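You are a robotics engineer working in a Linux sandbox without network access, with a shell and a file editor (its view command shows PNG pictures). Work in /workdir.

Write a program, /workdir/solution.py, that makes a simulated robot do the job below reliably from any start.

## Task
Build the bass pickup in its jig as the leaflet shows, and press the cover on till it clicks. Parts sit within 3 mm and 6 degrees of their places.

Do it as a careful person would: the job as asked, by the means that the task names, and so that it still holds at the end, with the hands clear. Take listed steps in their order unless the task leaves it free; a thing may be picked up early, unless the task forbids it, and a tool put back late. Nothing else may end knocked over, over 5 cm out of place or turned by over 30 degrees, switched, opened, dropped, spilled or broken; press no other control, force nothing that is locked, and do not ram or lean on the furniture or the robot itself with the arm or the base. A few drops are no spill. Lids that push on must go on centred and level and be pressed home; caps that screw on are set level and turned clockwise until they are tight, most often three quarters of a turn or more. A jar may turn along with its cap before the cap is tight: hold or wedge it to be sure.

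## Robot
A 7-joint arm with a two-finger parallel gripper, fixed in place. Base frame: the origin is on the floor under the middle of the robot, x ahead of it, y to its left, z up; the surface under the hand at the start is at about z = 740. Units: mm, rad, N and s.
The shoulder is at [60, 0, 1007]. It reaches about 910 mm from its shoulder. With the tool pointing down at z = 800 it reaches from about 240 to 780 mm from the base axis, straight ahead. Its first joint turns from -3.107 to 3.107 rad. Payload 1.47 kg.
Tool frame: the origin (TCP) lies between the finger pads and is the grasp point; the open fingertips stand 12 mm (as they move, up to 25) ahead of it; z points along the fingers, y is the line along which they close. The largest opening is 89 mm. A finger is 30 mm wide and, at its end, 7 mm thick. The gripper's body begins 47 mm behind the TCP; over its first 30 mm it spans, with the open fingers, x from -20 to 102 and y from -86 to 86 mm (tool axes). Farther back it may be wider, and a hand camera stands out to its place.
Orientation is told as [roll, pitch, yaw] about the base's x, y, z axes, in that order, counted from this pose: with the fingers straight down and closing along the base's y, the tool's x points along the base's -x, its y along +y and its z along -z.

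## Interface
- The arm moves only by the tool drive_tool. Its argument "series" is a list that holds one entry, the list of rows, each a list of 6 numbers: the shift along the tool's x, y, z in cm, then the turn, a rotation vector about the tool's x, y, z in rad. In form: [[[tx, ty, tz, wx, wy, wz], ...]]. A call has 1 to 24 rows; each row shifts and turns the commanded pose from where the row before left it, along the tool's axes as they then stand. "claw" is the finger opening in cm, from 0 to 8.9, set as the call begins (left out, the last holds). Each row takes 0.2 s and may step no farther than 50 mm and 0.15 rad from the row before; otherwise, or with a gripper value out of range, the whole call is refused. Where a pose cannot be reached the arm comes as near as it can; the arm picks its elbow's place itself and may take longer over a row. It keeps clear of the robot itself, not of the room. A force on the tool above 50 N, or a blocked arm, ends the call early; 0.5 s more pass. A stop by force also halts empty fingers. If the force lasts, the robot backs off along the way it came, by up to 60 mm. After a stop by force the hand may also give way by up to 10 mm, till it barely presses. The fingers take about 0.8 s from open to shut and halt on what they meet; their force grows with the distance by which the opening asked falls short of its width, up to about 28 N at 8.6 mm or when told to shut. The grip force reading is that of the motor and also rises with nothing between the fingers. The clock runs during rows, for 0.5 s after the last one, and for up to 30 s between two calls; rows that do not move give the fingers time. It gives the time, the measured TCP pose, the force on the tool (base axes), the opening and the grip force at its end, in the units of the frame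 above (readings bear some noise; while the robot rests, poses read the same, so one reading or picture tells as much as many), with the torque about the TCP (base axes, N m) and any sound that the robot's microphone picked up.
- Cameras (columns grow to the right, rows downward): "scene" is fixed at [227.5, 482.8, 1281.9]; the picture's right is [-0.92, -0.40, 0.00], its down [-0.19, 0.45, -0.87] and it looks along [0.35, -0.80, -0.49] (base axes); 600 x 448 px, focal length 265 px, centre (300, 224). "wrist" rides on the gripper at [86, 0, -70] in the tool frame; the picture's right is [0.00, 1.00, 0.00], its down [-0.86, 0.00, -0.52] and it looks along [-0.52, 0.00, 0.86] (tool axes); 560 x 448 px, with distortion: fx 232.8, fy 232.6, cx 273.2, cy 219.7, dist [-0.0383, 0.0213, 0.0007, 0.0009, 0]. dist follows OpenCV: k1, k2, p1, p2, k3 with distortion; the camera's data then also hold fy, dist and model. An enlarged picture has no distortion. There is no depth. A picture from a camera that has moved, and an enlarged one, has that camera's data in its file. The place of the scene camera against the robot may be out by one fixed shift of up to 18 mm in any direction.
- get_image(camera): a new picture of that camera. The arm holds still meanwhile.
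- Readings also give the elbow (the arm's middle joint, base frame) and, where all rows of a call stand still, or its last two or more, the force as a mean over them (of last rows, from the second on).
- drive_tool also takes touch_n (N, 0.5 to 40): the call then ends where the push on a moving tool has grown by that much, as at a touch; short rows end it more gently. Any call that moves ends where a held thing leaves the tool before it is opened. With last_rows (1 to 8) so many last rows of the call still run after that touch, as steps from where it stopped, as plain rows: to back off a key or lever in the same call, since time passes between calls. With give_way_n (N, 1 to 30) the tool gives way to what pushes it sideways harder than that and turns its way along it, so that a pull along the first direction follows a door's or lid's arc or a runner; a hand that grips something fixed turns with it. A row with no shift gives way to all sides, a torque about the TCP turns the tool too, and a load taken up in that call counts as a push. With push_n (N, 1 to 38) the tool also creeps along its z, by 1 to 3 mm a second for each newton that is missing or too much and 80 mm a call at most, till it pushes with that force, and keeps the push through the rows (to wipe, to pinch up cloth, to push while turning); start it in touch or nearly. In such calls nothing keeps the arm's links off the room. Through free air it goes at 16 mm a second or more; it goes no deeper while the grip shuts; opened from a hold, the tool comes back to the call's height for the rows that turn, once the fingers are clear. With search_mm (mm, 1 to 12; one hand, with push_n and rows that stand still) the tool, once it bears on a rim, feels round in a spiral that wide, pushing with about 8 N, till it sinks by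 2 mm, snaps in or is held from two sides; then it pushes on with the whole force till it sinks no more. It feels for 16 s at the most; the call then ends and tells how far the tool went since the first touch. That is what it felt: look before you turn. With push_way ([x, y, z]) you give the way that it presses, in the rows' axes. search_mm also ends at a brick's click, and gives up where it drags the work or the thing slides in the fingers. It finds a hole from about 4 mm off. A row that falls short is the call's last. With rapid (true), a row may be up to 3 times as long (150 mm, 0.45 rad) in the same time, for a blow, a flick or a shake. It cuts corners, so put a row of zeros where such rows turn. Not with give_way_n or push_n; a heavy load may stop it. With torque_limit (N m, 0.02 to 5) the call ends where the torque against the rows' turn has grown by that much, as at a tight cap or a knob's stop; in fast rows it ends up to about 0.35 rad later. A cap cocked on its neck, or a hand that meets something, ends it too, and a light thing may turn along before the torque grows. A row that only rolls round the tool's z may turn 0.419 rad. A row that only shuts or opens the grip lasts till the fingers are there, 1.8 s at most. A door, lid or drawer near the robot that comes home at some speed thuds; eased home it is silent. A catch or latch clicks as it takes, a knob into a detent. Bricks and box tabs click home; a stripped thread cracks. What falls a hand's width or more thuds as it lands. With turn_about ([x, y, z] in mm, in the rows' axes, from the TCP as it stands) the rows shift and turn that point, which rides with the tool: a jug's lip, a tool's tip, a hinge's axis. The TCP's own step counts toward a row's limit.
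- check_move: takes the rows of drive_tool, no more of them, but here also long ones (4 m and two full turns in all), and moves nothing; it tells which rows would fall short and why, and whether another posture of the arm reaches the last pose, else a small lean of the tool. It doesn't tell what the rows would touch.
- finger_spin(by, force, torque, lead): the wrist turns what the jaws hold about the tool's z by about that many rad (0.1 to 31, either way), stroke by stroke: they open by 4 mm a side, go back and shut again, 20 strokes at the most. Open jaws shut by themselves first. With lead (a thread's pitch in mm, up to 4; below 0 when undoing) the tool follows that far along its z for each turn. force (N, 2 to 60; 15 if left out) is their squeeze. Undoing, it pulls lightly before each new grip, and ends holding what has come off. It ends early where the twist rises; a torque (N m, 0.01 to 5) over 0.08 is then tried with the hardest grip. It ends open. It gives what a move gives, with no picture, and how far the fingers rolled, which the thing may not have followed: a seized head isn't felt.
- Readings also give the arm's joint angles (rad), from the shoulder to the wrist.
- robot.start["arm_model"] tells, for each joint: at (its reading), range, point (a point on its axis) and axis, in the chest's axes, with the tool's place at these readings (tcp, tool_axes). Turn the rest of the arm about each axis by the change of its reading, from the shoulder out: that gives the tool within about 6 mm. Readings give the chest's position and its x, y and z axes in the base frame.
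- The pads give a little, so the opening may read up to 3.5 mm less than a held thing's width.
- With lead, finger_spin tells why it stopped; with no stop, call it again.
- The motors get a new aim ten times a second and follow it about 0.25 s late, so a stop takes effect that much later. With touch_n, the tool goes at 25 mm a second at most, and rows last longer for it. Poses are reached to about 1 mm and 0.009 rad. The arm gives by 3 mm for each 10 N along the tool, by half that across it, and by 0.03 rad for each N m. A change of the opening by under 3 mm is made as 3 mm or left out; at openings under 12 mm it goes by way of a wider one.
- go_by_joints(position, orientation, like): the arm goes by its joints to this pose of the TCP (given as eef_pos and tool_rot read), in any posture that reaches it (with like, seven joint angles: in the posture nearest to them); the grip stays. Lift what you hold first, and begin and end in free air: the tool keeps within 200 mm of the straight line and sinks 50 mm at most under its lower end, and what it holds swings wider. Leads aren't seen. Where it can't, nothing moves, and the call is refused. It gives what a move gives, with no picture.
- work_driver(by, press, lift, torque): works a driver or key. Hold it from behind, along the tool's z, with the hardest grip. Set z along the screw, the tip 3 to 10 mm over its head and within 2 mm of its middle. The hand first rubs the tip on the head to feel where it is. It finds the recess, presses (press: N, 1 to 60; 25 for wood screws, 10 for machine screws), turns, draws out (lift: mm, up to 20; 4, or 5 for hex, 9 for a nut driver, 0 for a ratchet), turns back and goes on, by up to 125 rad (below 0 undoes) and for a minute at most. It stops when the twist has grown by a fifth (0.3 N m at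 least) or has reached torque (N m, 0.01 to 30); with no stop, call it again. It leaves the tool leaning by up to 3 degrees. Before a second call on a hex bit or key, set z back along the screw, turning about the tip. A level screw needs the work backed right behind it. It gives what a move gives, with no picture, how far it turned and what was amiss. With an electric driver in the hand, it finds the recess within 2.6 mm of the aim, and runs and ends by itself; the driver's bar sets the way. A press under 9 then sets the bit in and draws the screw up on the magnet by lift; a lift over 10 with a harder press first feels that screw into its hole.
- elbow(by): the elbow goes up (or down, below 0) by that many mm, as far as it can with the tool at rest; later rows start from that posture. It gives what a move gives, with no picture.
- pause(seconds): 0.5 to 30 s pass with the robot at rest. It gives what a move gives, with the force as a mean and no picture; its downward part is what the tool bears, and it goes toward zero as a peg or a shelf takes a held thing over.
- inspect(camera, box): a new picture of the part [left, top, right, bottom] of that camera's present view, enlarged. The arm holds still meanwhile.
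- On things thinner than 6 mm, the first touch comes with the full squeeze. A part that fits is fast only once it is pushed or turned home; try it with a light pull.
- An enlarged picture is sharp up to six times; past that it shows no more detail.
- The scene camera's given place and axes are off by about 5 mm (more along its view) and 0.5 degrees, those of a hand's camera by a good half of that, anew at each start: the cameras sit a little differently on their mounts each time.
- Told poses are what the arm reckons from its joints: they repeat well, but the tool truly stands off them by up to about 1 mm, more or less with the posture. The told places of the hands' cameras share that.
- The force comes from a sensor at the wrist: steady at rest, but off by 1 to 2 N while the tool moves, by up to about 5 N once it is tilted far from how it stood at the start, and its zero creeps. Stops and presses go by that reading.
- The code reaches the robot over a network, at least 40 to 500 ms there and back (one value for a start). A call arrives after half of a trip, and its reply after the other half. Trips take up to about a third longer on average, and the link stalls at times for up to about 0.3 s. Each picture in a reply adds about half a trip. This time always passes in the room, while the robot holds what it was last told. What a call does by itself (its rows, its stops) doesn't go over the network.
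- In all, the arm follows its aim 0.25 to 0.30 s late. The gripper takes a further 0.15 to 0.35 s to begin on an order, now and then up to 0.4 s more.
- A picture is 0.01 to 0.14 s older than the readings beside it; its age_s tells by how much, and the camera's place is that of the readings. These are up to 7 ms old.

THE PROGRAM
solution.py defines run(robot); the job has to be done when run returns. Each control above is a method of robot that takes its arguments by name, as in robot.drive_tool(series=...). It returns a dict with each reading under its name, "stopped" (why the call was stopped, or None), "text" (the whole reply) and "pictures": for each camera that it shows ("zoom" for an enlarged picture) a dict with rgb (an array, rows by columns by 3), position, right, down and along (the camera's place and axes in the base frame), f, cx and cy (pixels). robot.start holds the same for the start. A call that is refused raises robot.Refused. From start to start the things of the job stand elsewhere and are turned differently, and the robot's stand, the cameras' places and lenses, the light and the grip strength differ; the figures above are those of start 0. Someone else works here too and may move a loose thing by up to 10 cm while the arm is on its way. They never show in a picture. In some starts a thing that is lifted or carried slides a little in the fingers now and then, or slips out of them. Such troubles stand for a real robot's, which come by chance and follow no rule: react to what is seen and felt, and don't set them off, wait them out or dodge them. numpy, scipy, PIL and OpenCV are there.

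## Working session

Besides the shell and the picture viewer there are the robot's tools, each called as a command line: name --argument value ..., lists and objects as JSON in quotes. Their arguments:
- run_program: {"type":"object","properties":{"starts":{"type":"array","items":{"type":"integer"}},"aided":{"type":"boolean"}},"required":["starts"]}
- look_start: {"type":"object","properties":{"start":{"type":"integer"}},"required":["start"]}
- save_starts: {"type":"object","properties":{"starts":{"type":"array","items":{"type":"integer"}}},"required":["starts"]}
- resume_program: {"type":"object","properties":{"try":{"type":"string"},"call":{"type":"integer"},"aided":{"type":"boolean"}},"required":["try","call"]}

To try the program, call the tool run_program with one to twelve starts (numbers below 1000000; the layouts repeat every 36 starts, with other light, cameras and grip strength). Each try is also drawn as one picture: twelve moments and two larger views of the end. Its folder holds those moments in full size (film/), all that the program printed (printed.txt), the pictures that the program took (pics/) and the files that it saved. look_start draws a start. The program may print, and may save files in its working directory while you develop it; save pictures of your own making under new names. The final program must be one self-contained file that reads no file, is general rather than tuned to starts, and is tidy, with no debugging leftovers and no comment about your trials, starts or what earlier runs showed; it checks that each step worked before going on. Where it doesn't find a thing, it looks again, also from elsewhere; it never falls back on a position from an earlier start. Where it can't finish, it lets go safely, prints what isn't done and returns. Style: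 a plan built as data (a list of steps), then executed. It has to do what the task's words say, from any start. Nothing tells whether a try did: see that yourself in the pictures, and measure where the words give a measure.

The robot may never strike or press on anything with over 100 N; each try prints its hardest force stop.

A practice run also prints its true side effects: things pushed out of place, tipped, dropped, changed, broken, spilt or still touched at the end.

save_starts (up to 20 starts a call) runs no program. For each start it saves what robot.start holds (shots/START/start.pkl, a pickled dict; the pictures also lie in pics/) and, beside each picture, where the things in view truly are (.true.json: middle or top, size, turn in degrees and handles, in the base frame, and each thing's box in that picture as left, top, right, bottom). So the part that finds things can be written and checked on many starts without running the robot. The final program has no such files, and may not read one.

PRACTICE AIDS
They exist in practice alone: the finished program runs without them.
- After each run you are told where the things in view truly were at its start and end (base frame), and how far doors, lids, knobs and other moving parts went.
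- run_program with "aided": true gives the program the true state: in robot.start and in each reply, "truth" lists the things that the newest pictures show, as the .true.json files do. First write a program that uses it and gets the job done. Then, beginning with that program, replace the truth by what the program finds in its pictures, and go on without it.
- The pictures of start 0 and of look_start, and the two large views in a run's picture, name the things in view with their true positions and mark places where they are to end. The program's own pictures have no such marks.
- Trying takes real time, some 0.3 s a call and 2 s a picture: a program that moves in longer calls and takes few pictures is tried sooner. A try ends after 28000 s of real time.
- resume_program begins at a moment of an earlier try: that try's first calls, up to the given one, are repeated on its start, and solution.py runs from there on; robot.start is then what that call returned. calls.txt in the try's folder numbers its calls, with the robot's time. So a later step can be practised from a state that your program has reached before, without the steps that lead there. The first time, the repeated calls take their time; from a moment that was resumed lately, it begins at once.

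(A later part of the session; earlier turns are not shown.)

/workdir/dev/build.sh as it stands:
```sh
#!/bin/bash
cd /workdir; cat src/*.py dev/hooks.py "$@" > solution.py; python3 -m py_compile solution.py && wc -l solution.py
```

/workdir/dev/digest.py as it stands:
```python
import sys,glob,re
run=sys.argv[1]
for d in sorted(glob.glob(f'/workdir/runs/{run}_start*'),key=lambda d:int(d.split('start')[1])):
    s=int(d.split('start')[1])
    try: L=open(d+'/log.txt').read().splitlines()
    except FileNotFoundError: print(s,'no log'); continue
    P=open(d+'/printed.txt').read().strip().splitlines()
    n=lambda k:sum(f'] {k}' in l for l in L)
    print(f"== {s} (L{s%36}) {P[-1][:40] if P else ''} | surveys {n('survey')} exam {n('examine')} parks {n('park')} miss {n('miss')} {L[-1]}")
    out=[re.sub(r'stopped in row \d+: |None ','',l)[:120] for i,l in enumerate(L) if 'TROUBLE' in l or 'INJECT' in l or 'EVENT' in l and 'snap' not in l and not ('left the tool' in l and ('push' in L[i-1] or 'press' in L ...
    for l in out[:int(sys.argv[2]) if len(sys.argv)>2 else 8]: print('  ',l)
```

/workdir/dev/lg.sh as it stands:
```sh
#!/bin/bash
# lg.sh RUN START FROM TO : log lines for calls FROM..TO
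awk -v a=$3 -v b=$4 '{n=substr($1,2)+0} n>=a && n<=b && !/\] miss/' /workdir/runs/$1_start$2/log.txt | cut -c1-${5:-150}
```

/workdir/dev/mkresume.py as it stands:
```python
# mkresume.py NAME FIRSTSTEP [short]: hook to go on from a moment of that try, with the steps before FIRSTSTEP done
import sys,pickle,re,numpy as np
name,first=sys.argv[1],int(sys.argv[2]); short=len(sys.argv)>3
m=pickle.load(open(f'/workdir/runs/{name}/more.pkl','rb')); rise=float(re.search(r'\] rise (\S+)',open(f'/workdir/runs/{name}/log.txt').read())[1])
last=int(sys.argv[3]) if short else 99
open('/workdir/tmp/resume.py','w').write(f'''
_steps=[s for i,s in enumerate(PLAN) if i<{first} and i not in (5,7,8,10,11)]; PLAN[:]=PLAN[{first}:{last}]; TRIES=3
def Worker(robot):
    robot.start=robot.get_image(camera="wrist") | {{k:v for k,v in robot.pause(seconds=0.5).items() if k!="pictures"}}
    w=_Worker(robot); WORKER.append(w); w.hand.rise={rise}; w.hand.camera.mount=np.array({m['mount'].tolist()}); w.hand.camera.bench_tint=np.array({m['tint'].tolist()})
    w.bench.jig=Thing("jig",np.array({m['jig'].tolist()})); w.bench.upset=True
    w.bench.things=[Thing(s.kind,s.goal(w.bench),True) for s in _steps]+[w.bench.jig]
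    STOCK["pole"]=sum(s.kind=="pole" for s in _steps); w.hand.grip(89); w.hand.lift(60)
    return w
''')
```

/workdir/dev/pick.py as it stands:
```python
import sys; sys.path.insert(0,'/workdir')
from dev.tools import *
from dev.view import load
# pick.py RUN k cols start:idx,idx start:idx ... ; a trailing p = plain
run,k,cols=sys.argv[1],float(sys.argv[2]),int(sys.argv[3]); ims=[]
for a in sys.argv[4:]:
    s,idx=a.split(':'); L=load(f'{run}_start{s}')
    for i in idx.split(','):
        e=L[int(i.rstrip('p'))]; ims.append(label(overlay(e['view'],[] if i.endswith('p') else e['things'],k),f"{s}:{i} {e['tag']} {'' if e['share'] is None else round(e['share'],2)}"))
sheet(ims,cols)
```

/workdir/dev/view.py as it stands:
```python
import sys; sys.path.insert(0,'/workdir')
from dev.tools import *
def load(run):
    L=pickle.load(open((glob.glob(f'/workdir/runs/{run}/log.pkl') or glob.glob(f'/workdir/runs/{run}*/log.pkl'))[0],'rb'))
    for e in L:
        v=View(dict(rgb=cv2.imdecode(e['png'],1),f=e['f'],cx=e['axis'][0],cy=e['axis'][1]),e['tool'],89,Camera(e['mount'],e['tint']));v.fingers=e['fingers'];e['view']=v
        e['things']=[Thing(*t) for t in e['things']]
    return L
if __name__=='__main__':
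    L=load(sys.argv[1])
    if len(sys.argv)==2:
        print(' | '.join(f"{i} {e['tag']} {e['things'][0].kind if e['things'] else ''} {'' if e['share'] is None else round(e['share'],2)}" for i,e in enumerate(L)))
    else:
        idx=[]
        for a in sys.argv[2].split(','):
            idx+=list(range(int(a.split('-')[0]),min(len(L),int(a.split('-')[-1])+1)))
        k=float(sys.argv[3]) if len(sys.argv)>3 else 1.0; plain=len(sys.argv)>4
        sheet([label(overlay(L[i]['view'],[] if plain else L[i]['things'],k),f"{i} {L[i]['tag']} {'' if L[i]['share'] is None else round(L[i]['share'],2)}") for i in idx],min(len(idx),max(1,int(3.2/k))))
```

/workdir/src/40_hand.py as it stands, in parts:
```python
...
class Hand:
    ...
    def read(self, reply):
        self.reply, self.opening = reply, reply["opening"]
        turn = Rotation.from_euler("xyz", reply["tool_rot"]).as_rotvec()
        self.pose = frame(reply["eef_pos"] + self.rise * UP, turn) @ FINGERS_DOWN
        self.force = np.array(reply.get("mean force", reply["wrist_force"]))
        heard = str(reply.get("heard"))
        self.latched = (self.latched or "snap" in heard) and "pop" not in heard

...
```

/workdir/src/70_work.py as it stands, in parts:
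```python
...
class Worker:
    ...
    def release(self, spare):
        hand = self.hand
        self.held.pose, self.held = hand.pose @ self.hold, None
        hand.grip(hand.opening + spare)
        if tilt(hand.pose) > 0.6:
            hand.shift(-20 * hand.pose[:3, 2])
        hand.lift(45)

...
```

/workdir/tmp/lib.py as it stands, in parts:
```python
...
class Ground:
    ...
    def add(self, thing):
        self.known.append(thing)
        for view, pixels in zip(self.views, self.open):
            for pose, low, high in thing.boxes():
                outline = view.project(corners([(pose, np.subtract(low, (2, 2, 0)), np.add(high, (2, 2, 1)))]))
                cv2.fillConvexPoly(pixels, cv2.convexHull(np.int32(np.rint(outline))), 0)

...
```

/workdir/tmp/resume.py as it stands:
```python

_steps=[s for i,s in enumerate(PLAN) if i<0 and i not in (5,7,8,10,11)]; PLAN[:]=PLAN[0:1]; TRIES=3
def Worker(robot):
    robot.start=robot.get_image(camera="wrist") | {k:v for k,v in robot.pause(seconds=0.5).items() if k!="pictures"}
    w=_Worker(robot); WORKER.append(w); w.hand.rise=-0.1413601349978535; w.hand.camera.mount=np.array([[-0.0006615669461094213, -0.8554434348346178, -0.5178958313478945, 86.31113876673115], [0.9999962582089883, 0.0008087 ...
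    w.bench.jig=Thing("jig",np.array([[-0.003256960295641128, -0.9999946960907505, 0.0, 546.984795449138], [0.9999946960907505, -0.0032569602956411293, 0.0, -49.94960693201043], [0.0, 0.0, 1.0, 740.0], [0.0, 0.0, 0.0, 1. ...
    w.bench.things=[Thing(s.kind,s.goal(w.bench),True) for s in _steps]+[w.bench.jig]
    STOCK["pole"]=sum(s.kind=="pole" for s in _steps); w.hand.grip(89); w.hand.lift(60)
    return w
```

```bash
cd /workdir && cut -c1-170 runs/021_start39/log.txt; python3 dev/view.py 021_start39 | tr '|' '\n' | grep -v overview | tr '\n' '|'
```

```text
[6 p0] placed plate 0.29 [ 0.1 -0.6  0.2] [0.3 0.7 0.7]
[33 p12] unwind [-0.405, 0.307, 1.248, 1.794, -0.307, 1.262, -0.646]
[35 p12] unwound [0.614, 0.117, 0.093, 1.806, -0.012, 1.216, -0.857]
[42 p16] survey jig(547,-50,0) stand(507,135,0) cover(677,3,0) plate(446,-50,0) rest(482,-210,0) coil(699,-277,0) coil(628,-154,0) magnet(648,-93,0)
[44 p17] look plate [445.6 -50.9 761.5] yaw 44.3 tilt 0.0 0.88 moved [-0.2 -0.5  0. ]
[46 p17] down cost 3.3 lean 65 twist 4.1 open 61 floor False [-0.2  0.1  0.5] [-1.7 -1.1  2.8]
[47 p17] grip 54.1 [-1.6 -1.1  2.7]
[51 p18] hover plate 0.94 slid [-2.2  0.1  1.3] [  0.8 -65.7   0.5]
[53 p18] park plate [ 379.5 -101.6  780.7] yaw 72.6 tilt 54.4 [-0.5 -0.1 -0.2] [-1.6 -1.3  2.7]
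[58 p19] look plate [ 376.9 -110.   740.1] yaw 73.0 tilt 0.1 0.95 moved [ 3.6 11.5  0.1]
[60 p19] down cost 0.2 lean 0 twist 3.2 open 89 floor False [ 0.5  0.1 -0.7] [ 0.6 -0.4 -0.4]
[61 p19] grip 81.9 [ 0.4 -0.3 -0.3]
[64 p20] hover plate 0.83 slid [ 0.1  0.1 -0.4] [-2.2  3.8  2.9]
[66 p20] touch [-0.3  0.6  2.9] fall 0.0 [ 0.9 -0.3 -1. ]
[67 p20] search [-0.1  0.4  0.7] [-1.8 -0.5  6.7] : it sank and bears again, or is held from two sides; 
[71 p21] placed plate 0.88 [ 0.2 -0.1  0.3] [0.4 0.6 0.5]
[73 p21] press 0.17 [ 0.1 -0.4  0. ] [0.4 0.4]
[76 p21] press -0.03 [ 0.4 -0.8 -0.1] [ 0.8 -0.1]
[78 p21] cpu 20
0 placed plate 0.29 | 17 look plate 0.88 | 18 hover plate 0.94 | 19 look plate 0.95 | 20 hover plate 0.83 | 21 placed plate 0.88|
```

```bash
cd /workdir && python3 dev/mkresume.py 020_start43 12 14 && dev/build.sh tmp/resume.py
```

```text
1607 solution.py
```

resume_program --try "020_start43" --call 558

```text
start 43: the program ran to its end; ended at 1550 s after 80 calls; force stops 0; side effects: none; picture: runs/022_start43/film.png
truly, at the start (base frame, mm): pickup base plate middle [459.0, -134.0, 751.0], turned 119.0 degrees; ceramic bar magnet middle [461.0, -354.0, 744.0], turned 47.0 degrees; wound bass coil middle [553.0, -410.0, 746.0], turned -37.0 degrees; wound bass coil middle [673.0, -346.0, 746.0], turned 36.0 degrees; steel pole piece middle [489.0, -42.0, 751.0], turned 24.0 degrees; steel pole piece middle [666.0, -27.0, 751.0], turned 140.0 degrees; steel pole piece middle [679.0, -277.0, 751.0], turned -18.0 degrees; steel pole piece middle [478.0, -246.0, 751.0], turned 14.0 degrees; steel pole piece middle [652.0, -244.0, 751.0], turned 149.0 degrees; steel pole piece middle [625.0, 41.0, 751.0], turned -174.0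 degrees; steel pole piece middle [489.0, 45.0, 751.0], turned -165.0 degrees; steel pole piece middle [782.0, -290.0, 751.0], turned 179.0 degrees; bass pickup cover middle [713.0, -177.0, 751.0], turned 168.0 degrees; plate rest middle [532.0, -310.0, 745.0], turned -90.0 degrees
truly, at the end (base frame, mm): pickup base plate middle [597.0, -150.0, 767.0], turned 90.0 degrees; wound bass coil middle [585.0, -150.0, 772.0], turned -90.0 degrees; wound bass coil middle [608.0, -150.0, 772.0], turned 90.0 degrees; steel pole piece middle [489.0, -42.0, 751.0], turned 24.0 degrees; steel pole piece middle [703.0, -97.0, 745.0], turned 108.0 degrees; steel pole piece middle [608.0, -141.0, 771.0], turned 1.0 degrees; steel pole piece middle [478.0, -246.0, 751.0], turned 14.0 degrees; steel pole piece middle [585.0, -160.0, 771.0], turned -178.0 degrees; steel pole piece middle [625.0, 41.0, 751.0], turned -174.0 degrees; steel pole piece middle [608.0, -179.0, 771.0], turned -164.0 degrees; steel pole piece middle [782.0, -290.0, 751.0], turned 179.0 degrees; bass pickup cover middle [597.0, -150.0, 771.0], turned -90.0 degrees; plate rest middle [532.0, -310.0, 745.0], turned -90.0 degrees; pole piece stand middle [557.0, 35.0, 748.0], turned -90.0 degrees; pickup leaflet middle [921.0, -182.0, 873.0], turned -89.0 degrees
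The pickup is built.
```

```bash
cd /workdir && cut -c1-170 runs/022_start43/log.txt; python3 dev/mkresume.py 020_start58 12 14 && dev/build.sh tmp/resume.py
```

```text
[6 p0] placed cover 0.35 [-1.3  0.8 -0.4] [1.4 0.9 0.7]
[33 p12] unwind [-0.401, 0.297, 1.239, 1.796, -0.291, 1.258, -0.656]
[35 p12] unwound [0.597, 0.115, 0.11, 1.806, -0.012, 1.215, -0.855]
[42 p16] survey jig(597,-150,0) stand(556,34,0) cover(707,-134,4) rest(532,-310,0)
[45 p17] look cover [ 706.5 -134.7  767.8] yaw 87.6 tilt 6.9 0.84 moved [-0.  -0.3  2.9]
[47 p17] down cost 3.0 lean 58 twist 1.7 open 62 floor False [ 0.3  0.2 -0.4] [ 0.  -0.2 -0.2]
[48 p17] grip 52.3 [-0.1 -0.2 -0.2]
[52 p18] hover cover 0.75 slid [0.5 0.2 0.5] [ 1.5 -3.2  6.3]
[54 p18] park cover [ 416.8 -148.3  780.1] yaw 68.7 tilt 54.4 [-0.3 -0.9 -0.5] [-0.5  1.2  0.3]
[59 p19] look cover [ 411.4 -162.1  740. ] yaw 68.5 tilt 0.1 0.96 moved [ 2.1  5.4 -0. ]
[61 p19] down cost 0.0 lean 0 twist 1.6 open 62 floor False [ 0.5 -0.6 -0. ] [-0.5 -0.1 -0.3]
[62 p19] grip 52.3 [-0.5 -0.  -0.3]
[65 p20] hover cover 0.9 slid [-0.4  0.1  0.2] [ 3.4 -0.7  4.3]
[67 p20] touch [ 0.5 -0.3  1.2] fall 0.0 [-0.6  0.  -0.1]
[71 p21] placed cover 0.96 [-0.3 -0.2  1.3] [0.3 0.3 1.4]
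[73 p21] press 1.08 [-0.7  0.   0.3] [0.4 0.1]
[76 p21] press 1.28 [-0.9  0.1  0.3] [-0.1  0.1]
[77 p21] EVENT snap None [599.6, -151.1, 806.1]
[77 p21] push 24 -0.42 [-6.6  3.6 19.6] True
[80 p21] cpu 32
1607 solution.py
```

resume_program --try "020_start58" --call 566

```text
start 58: the program ran to its end; ended at 1105 s after 15 calls; force stops 0; side effects: none; picture: runs/023_start58/film.png
truly, at the start (base frame, mm): pickup base plate middle [483.0, -248.0, 751.0], turned 19.0 degrees; ceramic bar magnet middle [768.0, -141.0, 744.0], turned -101.0 degrees; wound bass coil middle [620.0, -297.0, 746.0], turned 151.0 degrees; wound bass coil middle [711.0, -284.0, 746.0], turned 98.0 degrees; steel pole piece middle [535.0, 65.0, 751.0], turned -8.0 degrees; steel pole piece middle [463.0, -91.0, 751.0], turned -56.0 degrees; steel pole piece middle [710.0, 144.0, 751.0], turned 89.0 degrees; steel pole piece middle [678.0, 51.0, 751.0], turned -132.0 degrees; steel pole piece middle [551.0, -52.0, 751.0], turned 170.0 degrees; steel pole piece middle [712.0, 79.0, 751.0], turned -78.0 degrees; steel pole piece middle [766.0, 220.0, 751.0], turned -76.0 degrees; steel pole piece middle [594.0, -19.0, 751.0], turned -29.0 degrees; bass pickup cover middle [759.0, -6.0, 751.0], turned -48.0 degrees; pole piece stand middle [607.0, 135.0, 748.0], turned -90.0 degrees
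truly, at the end (base frame, mm): pickup base plate middle [647.0, -50.0, 767.0], turned 90.0 degrees; wound bass coil middle [636.0, -50.0, 772.0], turned 90.0 degrees; wound bass coil middle [659.0, -50.0, 772.0], turned 90.0 degrees; steel pole piece middle [709.0, -88.0, 745.0], turned 162.0 degrees; steel pole piece middle [659.0, -78.0, 772.0], turned -44.0 degrees; steel pole piece middle [636.0, -60.0, 771.0], turned 78.0 degrees; steel pole piece middle [658.0, -40.0, 771.0], turned -133.0 degrees; steel pole piece middle [551.0, -52.0, 751.0], turned 170.0 degrees; steel pole piece middle [712.0, 79.0, 751.0], turned -78.0 degrees; steel pole piece middle [766.0, 220.0, 751.0], turned -76.0 degrees; steel pole piece middle [581.0, -6.0, 745.0], turned -161.0 degrees; bass pickup cover middle [647.0, -50.0, 771.0], turned -88.0 degrees; plate rest middle [582.0, -210.0, 745.0], turned -90.0 degrees; pole piece stand middle [607.0, 135.0, 748.0], turned -90.0 degrees; pickup leaflet middle [950.0, -56.0, 873.0], turned -87.0 degrees
The pickup is built.
```

```bash
cd /workdir && cut -c1-170 runs/023_start58/log.txt
```

```text
[6 p0] placed cover 0.95 [-0.2  1.   1.6] [1.  2.3 1.7]
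[8 p0] press 1.18 [0.3 0.7 0.3] [0.3 0. ]
[11 p0] press 1.08 [0.3 0.4 0.5] [ 0.5 -0.2]
[12 p0] EVENT snap None [649.1, -49.6, 805.7]
[12 p0] push 24 -0.42 [-4.4  2.1 19.3] True
[13 p0] EVENT None stopped in row 3: the held thing left the tool [646.8, -49.4, 807.0]
[15 p0] cpu 0
```

```bash
cd /workdir && cat > dev/release.py <<'E'
# release.py OUT: src without the logging calls
import ast,glob,sys
src="".join(open(f).read() for f in sorted(glob.glob('/workdir/src/*.py')))
lines=src.split('\n'); drop=set()
def logging(n): return isinstance(n,ast.Expr) and isinstance(n.value,ast.Call) and getattr(n.value.func,'id','') in('say','note')
for n in ast.walk(ast.parse(src)):
    if logging(n): drop|=set(range(n.lineno-1,n.end_lineno))
    if isinstance(n,ast.If) and n.orelse and all(map(logging,n.orelse)):
        assert lines[n.orelse[0].lineno-2].strip()=='else:'; drop.add(n.orelse[0].lineno-2)
out='\n'.join(l for i,l in enumerate(lines) if i not in drop)
compile(out,'x','exec'); open(sys.argv[1],'w').write(out)
tree=ast.parse(out)
used={n.id for n in ast.walk(tree) if isinstance(n,ast.Name) and isinstance(n.ctx,ast.Load)}|{n.attr for n in ast.walk(tree) if isinstance(n,ast.Attribute) and isinstance(n.ctx,ast.Load)}
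defs={n.name for n in ast.walk(tree) if isinstance(n,(ast.FunctionDef,ast.ClassDef))}|{n.id for n in ast.walk(tree) if isinstance(n,ast.Name) and isinstance(n.ctx,ast.Store)}|{n.attr for n in ast.walk(tree) if isinstance(n,ast.Attribute) and isinstance(n.ctx,ast.Store)}|{a.asname or a.name for n in ast.walk(tree) if isinstance(n,(ast.Import,ast.ImportFrom)) for a in n.names}
print('unused',defs-used,'lines',len(out.split('\n')),'long',[(i+1,len(l)) for i,l in enumerate(out.split('\n')) if len(l)>125])
E
python3 dev/release.py tmp/release.py; (python3 dev/evalplan.py $(seq 0 17) > tmp/e1.txt &  python3 dev/evalplan.py $(seq 18 35) > tmp/e2.txt; wait); cat tmp/e1.txt tmp/e2.txt | grep -E '!!|REGRASP|\[|plate' | cut -c1-200; dev/build.sh
```

```text
unused {'__post_init__', '_', 'at_height', '__init__', 'run'} lines 1531 long [(612, 128), (621, 130), (686, 130), (715, 131), (716, 133), (1010, 135), (1021, 129), (1026, 132), (1040, 128), (1053, 148), (1111, 127), (1172, 129), (1179, 128), (1326, 137), (1455, 130), (1479, 135)]
7 2s pole c4.5 lean16 x-4 o10 REGRASP
10 2s pole c0.8 lean8 x2 o10  | pole c4.5 lean16 x-4 o10 REGRASP
19 3s magnet c5.3 lean4 x-42 o10 REGRASP
22 8s magnet c3.5 lean4 x-0 o10 REGRASP | pole c0.8 lean8 x-2 o10  | pole c2.0 lean0 x-0 o10 
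29 2s magnet c0.1 lean0 x-0 o10 ['pole'] | coil c1.5 lean16 x-8 o10  | pole c0.8 lean8 x2 o10 
33 2s plate c3.4 lean4 x39 o7 REGRASP | magnet c0.8 lean4 x-0 o10 
1598 solution.py
```

run_program --starts '[81,85,86,96,99,104,105,107]'

```text
start 81: the program ran to its end; ended at 717 s after 294 calls; force stops 0; side effects: none; picture: runs/024_start81/film.png
truly, at the start (base frame, mm): pickup base plate middle [467.0, -69.0, 756.0], turned -11.0 degrees; ceramic bar magnet middle [752.0, 101.0, 744.0], turned 4.0 degrees; wound bass coil middle [729.0, -60.0, 746.0], turned -73.0 degrees; wound bass coil middle [480.0, 80.0, 746.0], turned 14.0 degrees; steel pole piece middle [650.0, 55.0, 751.0], turned -108.0 degrees; steel pole piece middle [658.0, 154.0, 751.0], turned 60.0 degrees; steel pole piece middle [635.0, -91.0, 751.0], turned 171.0 degrees; steel pole piece middle [492.0, -146.0, 751.0], turned -105.0 degrees; steel pole piece middle [461.0, 25.0, 751.0], turned -70.0 degrees; steel pole piece middle [672.0, -105.0, 751.0], turned 43.0 degrees; steel pole piece middle [738.0, 34.0, 751.0], turned -114.0 degrees; steel pole piece middle [758.0, 237.0, 751.0], turned -116.0 degrees; bass pickup cover middle [743.0, 298.0, 751.0], turned -14.0 degrees; pole piece stand middle [557.0, 235.0, 748.0], turned -90.0 degrees
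truly, at the end (base frame, mm): pickup base plate middle [597.0, 50.0, 767.0], turned 90.0 degrees; wound bass coil middle [585.0, 50.0, 772.0], turned -90.0 degrees; wound bass coil middle [609.0, 50.0, 772.0], turned -90.0 degrees; steel pole piece middle [585.0, 79.0, 771.0], turned -105.0 degrees; steel pole piece middle [609.0, 59.0, 771.0], turned 47.0 degrees; steel pole piece middle [585.0, 59.0, 771.0], turned 162.0 degrees; steel pole piece middle [610.0, 41.0, 771.0], turned -88.0 degrees; steel pole piece middle [609.0, 22.0, 771.0], turned -72.0 degrees; steel pole piece middle [609.0, 78.0, 771.0], turned 41.0 degrees; steel pole piece middle [585.0, 22.0, 771.0], turned -114.0 degrees; steel pole piece middle [585.0, 41.0, 771.0], turned 179.0 degrees; bass pickup cover middle [597.0, 50.0, 771.0], turned -90.0 degrees; plate rest middle [532.0, -110.0, 745.0], turned -90.0 degrees; pole piece stand middle [557.0, 235.0, 748.0], turned -90.0 degrees; pickup leaflet middle [926.0, -40.0, 873.0], turned -90.0 degrees
The pickup is built.

start 85: the program ran to its end; ended at 659 s after 317 calls; force stops 0; side effects: none; picture: runs/024_start85/film.png
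truly, at the start (base frame, mm): pickup base plate middle [417.0, -178.0, 757.0], turned -36.0 degrees; ceramic bar magnet middle [355.0, -52.0, 744.0], turned -113.0 degrees; wound bass coil middle [723.0, -268.0, 746.0], turned -38.0 degrees; wound bass coil middle [598.0, -261.0, 746.0], turned -113.0 degrees; steel pole piece middle [431.0, 115.0, 751.0], turned -17.0 degrees; steel pole piece middle [652.0, 148.0, 751.0], turned -62.0 degrees; steel pole piece middle [620.0, 113.0, 751.0], turned -127.0 degrees; steel pole piece middle [664.0, -145.0, 751.0], turned 178.0 degrees; steel pole piece middle [652.0, 49.0, 751.0], turned 123.0 degrees; bass pickup cover middle [694.0, -78.0, 751.0], turned -158.0 degrees; plate rest middle [439.0, -242.0, 745.0], turned -108.0 degrees
truly, at the end (base frame, mm): pickup base plate middle [547.0, -50.0, 767.0], turned 90.0 degrees; wound bass coil middle [536.0, -51.0, 772.0], turned -89.0 degrees; wound bass coil middle [560.0, -50.0, 772.0], turned -90.0 degrees; steel pole piece middle [559.0, -59.0, 771.0], turned -39.0 degrees; steel pole piece middle [536.0, -60.0, 771.0], turned -77.0 degrees; steel pole piece middle [536.0, -41.0, 771.0], turned -132.0 degrees; steel pole piece middle [559.0, -22.0, 771.0], turned -164.0 degrees; steel pole piece middle [535.0, -22.0, 771.0], turned 100.0 degrees; steel pole piece middle [559.0, -79.0, 771.0], turned -30.0 degrees; steel pole piece middle [536.0, -79.0, 771.0], turned -8.0 degrees; steel pole piece middle [560.0, -40.0, 771.0], turned -71.0 degrees; bass pickup cover middle [547.0, -50.0, 771.0], turned -90.0 degrees; pole piece stand middle [507.0, 135.0, 748.0], turned -90.0 degrees; plate rest middle [439.0, -242.0, 745.0], turned -109.0 degrees; pickup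 leaflet middle [874.0, 23.0, 873.0], turned -89.0 degrees
The pickup is built.

start 86: the program ran to its end; ended at 751 s after 299 calls; force stops 0; side effects: none; picture: runs/024_start86/film.png
truly, at the start (base frame, mm): pickup base plate middle [536.0, -261.0, 760.0], turned -33.0 degrees; ceramic bar magnet middle [694.0, -100.0, 744.0], turned 133.0 degrees; wound bass coil middle [754.0, -276.0, 746.0], turned -114.0 degrees; wound bass coil middle [760.0, -153.0, 746.0], turned 86.0 degrees; steel pole piece middle [733.0, 207.0, 751.0], turned -49.0 degrees; steel pole piece middle [765.0, 117.0, 751.0], turned 124.0 degrees; steel pole piece middle [770.0, 19.0, 751.0], turned 170.0 degrees; steel pole piece middle [715.0, -25.0, 751.0], turned 21.0 degrees; steel pole piece middle [629.0, 100.0, 751.0], turned 150.0 degrees; steel pole piece middle [691.0, -232.0, 751.0], turned 85.0 degrees; steel pole piece middle [544.0, -107.0, 751.0], turned 113.0 degrees; steel pole piece middle [508.0, -32.0, 751.0], turned 55.0 degrees; bass pickup cover middle [699.0, 64.0, 751.0], turned -95.0 degrees; pole piece stand middle [557.0, 85.0, 748.0], turned -90.0 degrees; plate rest middle [547.0, -302.0, 745.0], turned -98.0 degrees
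truly, at the end (base frame, mm): pickup base plate middle [597.0, -100.0, 767.0], turned 90.0 degrees; wound bass coil middle [585.0, -100.0, 772.0], turned -90.0 degrees; wound bass coil middle [609.0, -100.0, 772.0], turned 90.0 degrees; steel pole piece middle [609.0, -91.0, 771.0], turned -78.0 degrees; steel pole piece middle [609.0, -71.0, 771.0], turned -109.0 degrees; steel pole piece middle [585.0, -109.0, 771.0], turned -131.0 degrees; steel pole piece middle [609.0, -110.0, 771.0], turned 27.0 degrees; steel pole piece middle [585.0, -128.0, 771.0], turned 132.0 degrees; steel pole piece middle [586.0, -90.0, 771.0], turned 101.0 degrees; steel pole piece middle [585.0, -71.0, 771.0], turned 123.0 degrees; steel pole piece middle [609.0, -129.0, 771.0], turned 60.0 degrees; bass pickup cover middle [597.0, -100.0, 771.0], turned -90.0 degrees; pole piece stand middle [557.0, 85.0, 748.0], turned -90.0 degrees; plate rest middle [547.0, -302.0, 745.0], turned -98.0 degrees; pickup leaflet middle [913.0, -19.0, 873.0], turned -85.0 degrees
The pickup is built.

start 96: the program ran to its end; ended at 623 s after 297 calls; force stops 0; side effects: none; picture: runs/024_start96/film.png
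truly, at the start (base frame, mm): pickup base plate middle [493.0, -227.0, 756.0], turned 179.0 degrees; ceramic bar magnet middle [708.0, -272.0, 744.0], turned 15.0 degrees; wound bass coil middle [518.0, -119.0, 746.0], turned 89.0 degrees; wound bass coil middle [786.0, -71.0, 746.0], turned 13.0 degrees; steel pole piece middle [748.0, -181.0, 751.0], turned -106.0 degrees; steel pole piece middle [607.0, -273.0, 751.0], turned -59.0 degrees; steel pole piece middle [671.0, 126.0, 751.0], turned -66.0 degrees; steel pole piece middle [720.0, -200.0, 751.0], turned 96.0 degrees; steel pole piece middle [567.0, -113.0, 751.0], turned 177.0 degrees; steel pole piece middle [485.0, -171.0, 751.0], turned -99.0 degrees; steel pole piece middle [554.0, -75.0, 751.0], turned -37.0 degrees; steel pole piece middle [475.0, -121.0, 751.0], turned 108.0 degrees; bass pickup cover middle [748.0, 21.0, 751.0], turned -28.0 degrees; plate rest middle [527.0, -289.0, 745.0], turned -79.0 degrees; pole piece stand middle [607.0, 35.0, 748.0], turned -90.0 degrees
truly, at the end (base frame, mm): pickup base plate middle [647.0, -149.0, 767.0], turned -90.0 degrees; wound bass coil middle [659.0, -149.0, 772.0], turned 90.0 degrees; wound bass coil middle [635.0, -149.0, 772.0], turned -90.0 degrees; steel pole piece middle [635.0, -139.0, 771.0], turned -105.0 degrees; steel pole piece middle [635.0, -121.0, 771.0], turned -22.0 degrees; steel pole piece middle [635.0, -177.0, 771.0], turned -77.0 degrees; steel pole piece middle [635.0, -159.0, 771.0], turned 103.0 degrees; steel pole piece middle [659.0, -121.0, 771.0], turned -158.0 degrees; steel pole piece middle [659.0, -158.0, 771.0], turned -72.0 degrees; steel pole piece middle [659.0, -139.0, 771.0], turned -18.0 degrees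; steel pole piece middle [659.0, -178.0, 771.0], turned 121.0 degrees; bass pickup cover middle [647.0, -149.0, 771.0], turned -90.0 degrees; plate rest middle [527.0, -289.0, 745.0], turned -79.0 degrees; pole piece stand middle [607.0, 35.0, 748.0], turned -90.0 degrees; pickup leaflet middle [974.0, -140.0, 873.0], turned -89.0 degrees
The pickup is built.

start 99: the program ran to its end; ended at 817 s after 324 calls; force stops 0; side effects: none; picture: runs/024_start99/film.png
truly, at the start (base frame, mm): pickup base plate middle [379.0, -175.0, 751.0], turned -12.0 degrees; ceramic bar magnet middle [618.0, -313.0, 744.0], turned 8.0 degrees; wound bass coil middle [371.0, -48.0, 746.0], turned 59.0 degrees; wound bass coil middle [687.0, -168.0, 746.0], turned -175.0 degrees; steel pole piece middle [698.0, -6.0, 751.0], turned -131.0 degrees; steel pole piece middle [458.0, -164.0, 751.0], turned -133.0 degrees; steel pole piece middle [374.0, 193.0, 751.0], turned -36.0 degrees; steel pole piece middle [547.0, -17.0, 752.0], turned -167.0 degrees; steel pole piece middle [605.0, -21.0, 751.0], turned 155.0 degrees; steel pole piece middle [395.0, 28.0, 751.0], turned -143.0 degrees; steel pole piece middle [654.0, -263.0, 751.0], turned -4.0 degrees; steel pole piece middle [679.0, -106.0, 751.0], turned 85.0 degrees; bass pickup cover middle [660.0, 52.0, 751.0], turned -9.0 degrees; tuner washer middle [596.0, 430.0, 761.0], turned -90.0 degrees; tuner washer middle [596.0, 470.0, 761.0], turned -90.0 degrees; brass tuner nut middle [638.0, 430.0, 763.0], turned -90.0 degrees
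truly, at the end (base frame, mm): pickup base plate middle [547.0, -100.0, 767.0], turned 90.0 degrees; wound bass coil middle [559.0, -100.0, 772.0], turned 90.0 degrees; wound bass coil middle [535.0, -100.0, 772.0], turned 90.0 degrees; steel pole piece middle [535.0, -110.0, 771.0], turned -135.0 degrees; steel pole piece middle [559.0, -72.0, 771.0], turned -101.0 degrees; steel pole piece middle [559.0, -110.0, 771.0], turned -76.0 degrees; steel pole piece middle [558.0, -129.0, 771.0], turned -166.0 degrees; steel pole piece middle [535.0, -91.0, 771.0], turned 44.0 degrees; steel pole piece middle [559.0, -91.0, 771.0], turned -145.0 degrees; steel pole piece middle [536.0, -72.0, 771.0], turned 18.0 degrees; steel pole piece middle [535.0, -129.0, 771.0], turned 91.0 degrees; bass pickup cover middle [547.0, -100.0, 771.0], turned -90.0 degrees; plate rest middle [482.0, -260.0, 745.0], turned -90.0 degrees; pole piece stand middle [507.0, 85.0, 748.0], turned -90.0 degrees; pickup leaflet middle [873.0, -113.0, 873.0], turned -90.0 degrees
The pickup is built.

start 104: the program ran to its end; ended at 616 s after 300 calls; force stops 0; side effects: none; picture: runs/024_start104/film.png
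truly, at the start (base frame, mm): pickup base plate middle [410.0, -59.0, 751.0], turned 135.0 degrees; ceramic bar magnet middle [781.0, -19.0, 744.0], turned -25.0 degrees; wound bass coil middle [770.0, -126.0, 746.0], turned 170.0 degrees; wound bass coil middle [691.0, -293.0, 746.0], turned 169.0 degrees; steel pole piece middle [676.0, 158.0, 751.0], turned 140.0 degrees; steel pole piece middle [529.0, 145.0, 751.0], turned 82.0 degrees; steel pole piece middle [519.0, -150.0, 751.0], turned -172.0 degrees; steel pole piece middle [583.0, -173.0, 751.0], turned -55.0 degrees; steel pole piece middle [684.0, -182.0, 751.0], turned -49.0 degrees; steel pole piece middle [501.0, 238.0, 751.0], turned 142.0 degrees; steel pole piece middle [493.0, 25.0, 751.0], turned -2.0 degrees; steel pole piece middle [498.0, 169.0, 751.0], turned -74.0 degrees; bass pickup cover middle [721.0, 100.0, 751.0], turned 175.0 degrees; plate rest middle [582.0, -260.0, 745.0], turned -90.0 degrees; pole piece stand middle [607.0, 85.0, 748.0], turned -90.0 degrees
truly, at the end (base frame, mm): pickup base plate middle [647.0, -100.0, 767.0], turned -90.0 degrees; wound bass coil middle [636.0, -100.0, 772.0], turned 90.0 degrees; wound bass coil middle [659.0, -100.0, 772.0], turned 90.0 degrees; steel pole piece middle [636.0, -91.0, 771.0], turned 139.0 degrees; steel pole piece middle [636.0, -129.0, 771.0], turned 68.0 degrees; steel pole piece middle [659.0, -72.0, 771.0], turned -168.0 degrees; steel pole piece middle [636.0, -110.0, 771.0], turned -58.0 degrees; steel pole piece middle [636.0, -72.0, 771.0], turned -30.0 degrees; steel pole piece middle [659.0, -91.0, 771.0], turned 101.0 degrees; steel pole piece middle [659.0, -129.0, 771.0], turned -4.0 degrees; steel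 pole piece middle [659.0, -110.0, 771.0], turned -95.0 degrees; bass pickup cover middle [647.0, -100.0, 771.0], turned 90.0 degrees; plate rest middle [582.0, -260.0, 745.0], turned -90.0 degrees; pole piece stand middle [607.0, 85.0, 748.0], turned -90.0 degrees; pickup leaflet middle [969.0, -66.0, 873.0], turned -89.0 degrees
The pickup is built.

start 105: the program ran to its end; ended at 851 s after 386 calls; force stops 0; side effects: none; picture: runs/024_start105/film.png
truly, at the start (base frame, mm): pickup base plate middle [727.0, -291.0, 751.0], turned 94.0 degrees; ceramic bar magnet middle [777.0, -118.0, 744.0], turned 156.0 degrees; wound bass coil middle [751.0, 18.0, 746.0], turned -71.0 degrees; wound bass coil middle [576.0, -347.0, 746.0], turned 150.0 degrees; steel pole piece middle [572.0, -124.0, 751.0], turned 86.0 degrees; steel pole piece middle [540.0, -62.0, 751.0], turned -43.0 degrees; steel pole piece middle [450.0, -142.0, 751.0], turned -77.0 degrees; steel pole piece middle [452.0, -83.0, 751.0], turned -79.0 degrees; steel pole piece middle [500.0, 0.0, 751.0], turned -180.0 degrees; steel pole piece middle [486.0, -135.0, 751.0], turned 163.0 degrees; steel pole piece middle [700.0, 39.0, 751.0], turned -38.0 degrees; steel pole piece middle [528.0, 217.0, 751.0], turned -54.0 degrees; bass pickup cover middle [415.0, -5.0, 751.0], turned 44.0 degrees; pole piece stand middle [607.0, 85.0, 748.0], turned -90.0 degrees
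truly, at the end (base frame, mm): pickup base plate middle [648.0, -100.0, 767.0], turned 90.0 degrees; wound bass coil middle [660.0, -100.0, 772.0], turned -90.0 degrees; wound bass coil middle [636.0, -100.0, 772.0], turned 91.0 degrees; steel pole piece middle [659.0, -71.0, 771.0], turned 108.0 degrees; steel pole piece middle [636.0, -91.0, 771.0], turned -5.0 degrees; steel pole piece middle [635.0, -72.0, 771.0], turned -42.0 degrees; steel pole piece middle [659.0, -129.0, 771.0], turned -77.0 degrees; steel pole piece middle [660.0, -110.0, 771.0], turned -168.0 degrees; steel pole piece middle [636.0, -110.0, 771.0], turned -170.0 degrees; steel pole piece middle [636.0, -128.0, 771.0], turned -42.0 degrees; steel pole piece middle [660.0, -91.0, 771.0], turned -68.0 degrees; bass pickup cover middle [648.0, -100.0, 771.0], turned 90.0 degrees; plate rest middle [582.0, -260.0, 745.0], turned -90.0 degrees; pole piece stand middle [607.0, 85.0, 748.0], turned -90.0 degrees; pickup leaflet middle [979.0, -117.0, 873.0], turned -91.0 degrees
plate into the jig: the plate is not in the fingers
far coil onto its pins: the coil is not in the fingers
The pickup is built.

start 107: the program ran to its end; ended at 827 s after 362 calls; force stops 0; side effects: none; picture: runs/024_start107/film.png
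truly, at the start (base frame, mm): pickup base plate middle [630.0, -159.0, 759.0], turned -102.0 degrees; ceramic bar magnet middle [706.0, 222.0, 744.0], turned -164.0 degrees; wound bass coil middle [823.0, -166.0, 746.0], turned 13.0 degrees; wound bass coil middle [436.0, -26.0, 746.0], turned 168.0 degrees; steel pole piece middle [375.0, 112.0, 751.0], turned -114.0 degrees; steel pole piece middle [682.0, 175.0, 751.0], turned 177.0 degrees; steel pole piece middle [539.0, 300.0, 751.0], turned -20.0 degrees; steel pole piece middle [522.0, -161.0, 751.0], turned 25.0 degrees; steel pole piece middle [561.0, 25.0, 751.0], turned -62.0 degrees; steel pole piece middle [712.0, 270.0, 751.0], turned -1.0 degrees; bass pickup cover middle [738.0, -67.0, 751.0], turned -149.0 degrees
truly, at the end (base frame, mm): pickup base plate middle [647.0, 50.0, 767.0], turned -90.0 degrees; wound bass coil middle [635.0, 49.0, 772.0], turned 90.0 degrees; wound bass coil middle [659.0, 50.0, 772.0], turned 90.0 degrees; steel pole piece middle [659.0, 21.0, 771.0], turned -129.0 degrees; steel pole piece middle [635.0, 40.0, 771.0], turned 162.0 degrees; steel pole piece middle [659.0, 59.0, 771.0], turned -31.0 degrees; steel pole piece middle [659.0, 40.0, 771.0], turned 43.0 degrees; steel pole piece middle [635.0, 78.0, 771.0], turned -44.0 degrees; steel pole piece middle [635.0, 21.0, 771.0], turned 79.0 degrees; steel pole piece middle [659.0, 78.0, 771.0], turned -75.0 degrees; steel pole piece middle [635.0, 58.0, 771.0], turned -21.0 degrees; bass pickup cover middle [647.0, 50.0, 771.0], turned -90.0 degrees; pole piece stand middle [607.0, 235.0, 748.0], turned -90.0 degrees; plate rest middle [608.0, -158.0, 745.0], turned -113.0 degrees; pickup leaflet middle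 [935.0, 90.0, 873.0], turned -95.0 degrees
magnet into the plate's recess: the magnet is not where it was
The pickup is built.
```

```bash
cd /workdir; python3 dev/digest.py 024 8
```

```text
== 81 (L9) The pickup is built. | surveys 1 exam 0 parks 0 miss 0 [294 p59] cpu 94
== 85 (L13) The pickup is built. | surveys 1 exam 3 parks 0 miss 0 [317 p68] cpu 79
== 86 (L14) The pickup is built. | surveys 1 exam 0 parks 0 miss 1 [299 p59] cpu 129
== 96 (L24) The pickup is built. | surveys 1 exam 0 parks 0 miss 0 [297 p59] cpu 67
== 99 (L27) The pickup is built. | surveys 1 exam 0 parks 2 miss 0 [324 p65] cpu 158
== 104 (L32) The pickup is built. | surveys 1 exam 0 parks 0 miss 0 [300 p59] cpu 62
== 105 (L33) The pickup is built. | surveys 3 exam 0 parks 0 miss 1 [386 p95] cpu 76
   [57 p21] EVENT the held thing left the tool [613.7, -239.6, 812.7]
   [58 p21] TROUBLE plate into the jig the plate is not in the fingers
   [146 p45] EVENT the held thing left the tool [750.0, 20.0, 796.4]
   [146 p45] TROUBLE far coil onto its pins the coil is not in the fingers
== 107 (L35) The pickup is built. | surveys 2 exam 2 parks 0 miss 0 [362 p84] cpu 124
   [87 p30] TROUBLE magnet into the plate's recess the magnet is not where it was
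```

```bash
cd /workdir; ls runs | tail -3; dev/lg.sh 024 105 50 58 150; dev/lg.sh 024 105 136 146 150; dev/lg.sh 024 105 186 200 150; grep -h -A3 "hover plate" runs/024_*/log.txt | grep -E "hover|touch|search" | cut -c1-110; python3 dev/pick.py 024 0.9 3 105:21,45,62
```

```text
024_start86
024_start96
024_start99
[50 p20] survey jig(647,-100,0) stand(607,86,0) cover(416,-5,0) plate(727,-290,0) rest(582,-259,0) coil(751,19,0) coil(575,-347,0) magnet(778,-119,0) 
[52 p21] look plate [ 726.9 -291.   740. ] yaw 93.9 tilt 0.1 0.97 moved [-0.1 -0.8 -0. ]
[54 p21] down cost 3.4 lean 4 twist 2.0 open 34 floor False [-0.4  0.7 -0.6] [ 0.1  0.2 -0.4]
[55 p21] grip 26.9 [-0.1  0.1  0.1]
[57 p21] EVENT None stopped in row 6: the held thing left the tool [613.7, -239.6, 812.7]
[58 p21] TROUBLE plate into the jig the plate is not in the fingers
[136 p44] press -0.3 [-0.3 -0.1  0.3] [-0.2 -1.1]
[139 p44] press -0.4 [-0.6 -0.1  0.5] [-0.8 -0.1]
[142 p45] look coil [750.5  18.8 740. ] yaw 108.6 tilt 0.1 0.88 moved [-0.5  0.1  0. ]
[144 p45] down cost 0.0 lean 0 twist 1.9 open 32 floor False [-0.1  0.9  0.1] [ 0.  -0.4 -0.5]
[145 p45] grip 21.9 [-0.  -0.1 -0.3]
[146 p45] EVENT None stopped in row 4: the held thing left the tool [750.0, 20.0, 796.4]
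[146 p45] TROUBLE far coil onto its pins the coil is not in the fingers
[187 p63] look coil [747.   17.4 740. ] yaw 104.3 tilt 0.1 0.89 moved [-0.3  0.2 -0. ]
[189 p63] down cost 0.0 lean 0 twist 1.8 open 32 floor False [ 0.3 -0.3 -1.1] [-0.4  0.2 -0.2]
[190 p63] grip 21.9 [-0.2  0.   0. ]
[193 p64] hover coil 0.91 slid [-0.2  0.1 -0.2] [ 0.8 -0.2  7.1]
[195 p64] touch [0.6 0.  0.3] fall 0.0 [-0.7  0.1  0.6]
[196 p64] search [ 0.3 -0.9  0.2] [-2.7  1.9  7.2] 
[62 p22] hover plate 0.82 slid [ 0.   0.1 -0.6] [-3.1  0.2 -1. ]
[64 p22] touch [0.4 0.6 3.4] fall 0.0 [-0.3  0.   0.5]
[65 p22] search [ 0.8 -0.2  0.3] [ 0.2 -0.   7.3] 
[105 p40] hover plate 0.64 slid [ 0.3  0.1 -0.3] [-2.4 -0.7  2.9]
[107 p40] touch [-0.1 -0.2  0.4] fall 0.0 [ 0.1 -0.3  0.4]
[108 p40] search [-0.8  0.   1. ] [-2.  -0.2  6.9] : it sank and bears again, or is held from two sides; 
[71 p28] hover plate 0.86 slid [ 0.5 -0.  -0.3] [-0.7  1.2 -0.9]
[73 p28] touch [ 0.6 -0.5  0.5] fall 0.0 [0.2 0.3 0.7]
[74 p28] search [0.1 0.5 0.1] [-0.9  0.5  7.7] 
[59 p22] hover plate 0.79 slid [-0.1 -0.   0.1] [ 1.7  2.2 -0.1]
[61 p22] touch [0.5 0.8 3.1] fall 0.0 [-0.5 -0.2  0.8]
[62 p22] search [ 1.1 -0.  -0.4] [-3.1  1.   7.6] 
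[80 p31] hover plate 0.82 slid [0.1 0.2 0.2] [0.1 1.8 3.5]
[82 p31] touch [0.2 0.3 0.4] fall 0.0 [-0.5  0.   0.7]
[83 p31] search [ 0.3 -0.3  0. ] [-2.5 -0.4  7.4] 
[60 p22] hover plate 0.8 slid [ 0.1 -0.1  0.1] [-12.1  -0.5  -0.1]
[62 p22] touch [ 0.5 -0.1  0.7] fall 0.0 [0.1 0.2 0.5]
[63 p22] search [ 1.4 -0.1 -0.1] [-0.2 -1.2  7.6] 
[60 p22] hover plate 0.63 slid [ 0.9 -0.1  0.1] [-3.7 -0.8 -0.8]
[62 p22] touch [ 0.4 -0.2  0.6] fall 0.0 [-0.4 -0.1  1. ]
[63 p22] search [ 0.4  0.4 -0. ] [-1.4 -1.4  7.6] 
[59 p22] hover plate 0.72 slid [ 0.3  0.  -0.5] [-1.1 -0.2  1.3]
[61 p22] touch [0.4 0.3 3.7] fall 0.0 [-0.7 -0.1  0.4]
[62 p22] search [-0.1 -0.6  0.2] [0.3 0.4 7.4] 
```

View /workdir/tmp/a.png

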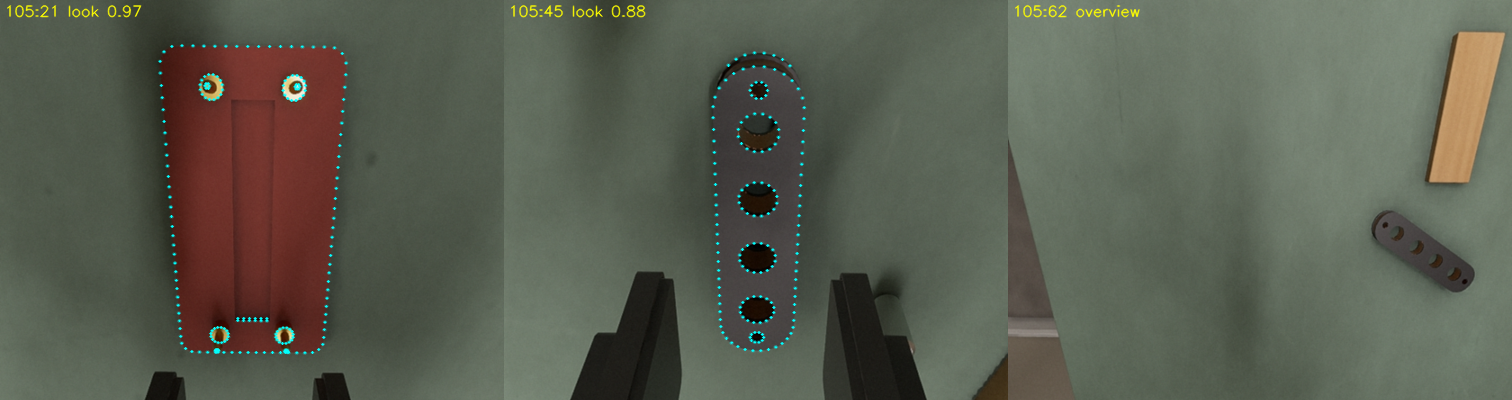

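```bash
cd /workdir && python3 dev/pick.py 024 1.0 3 96:22 105:40 99:22
```

```text
(no output)
```

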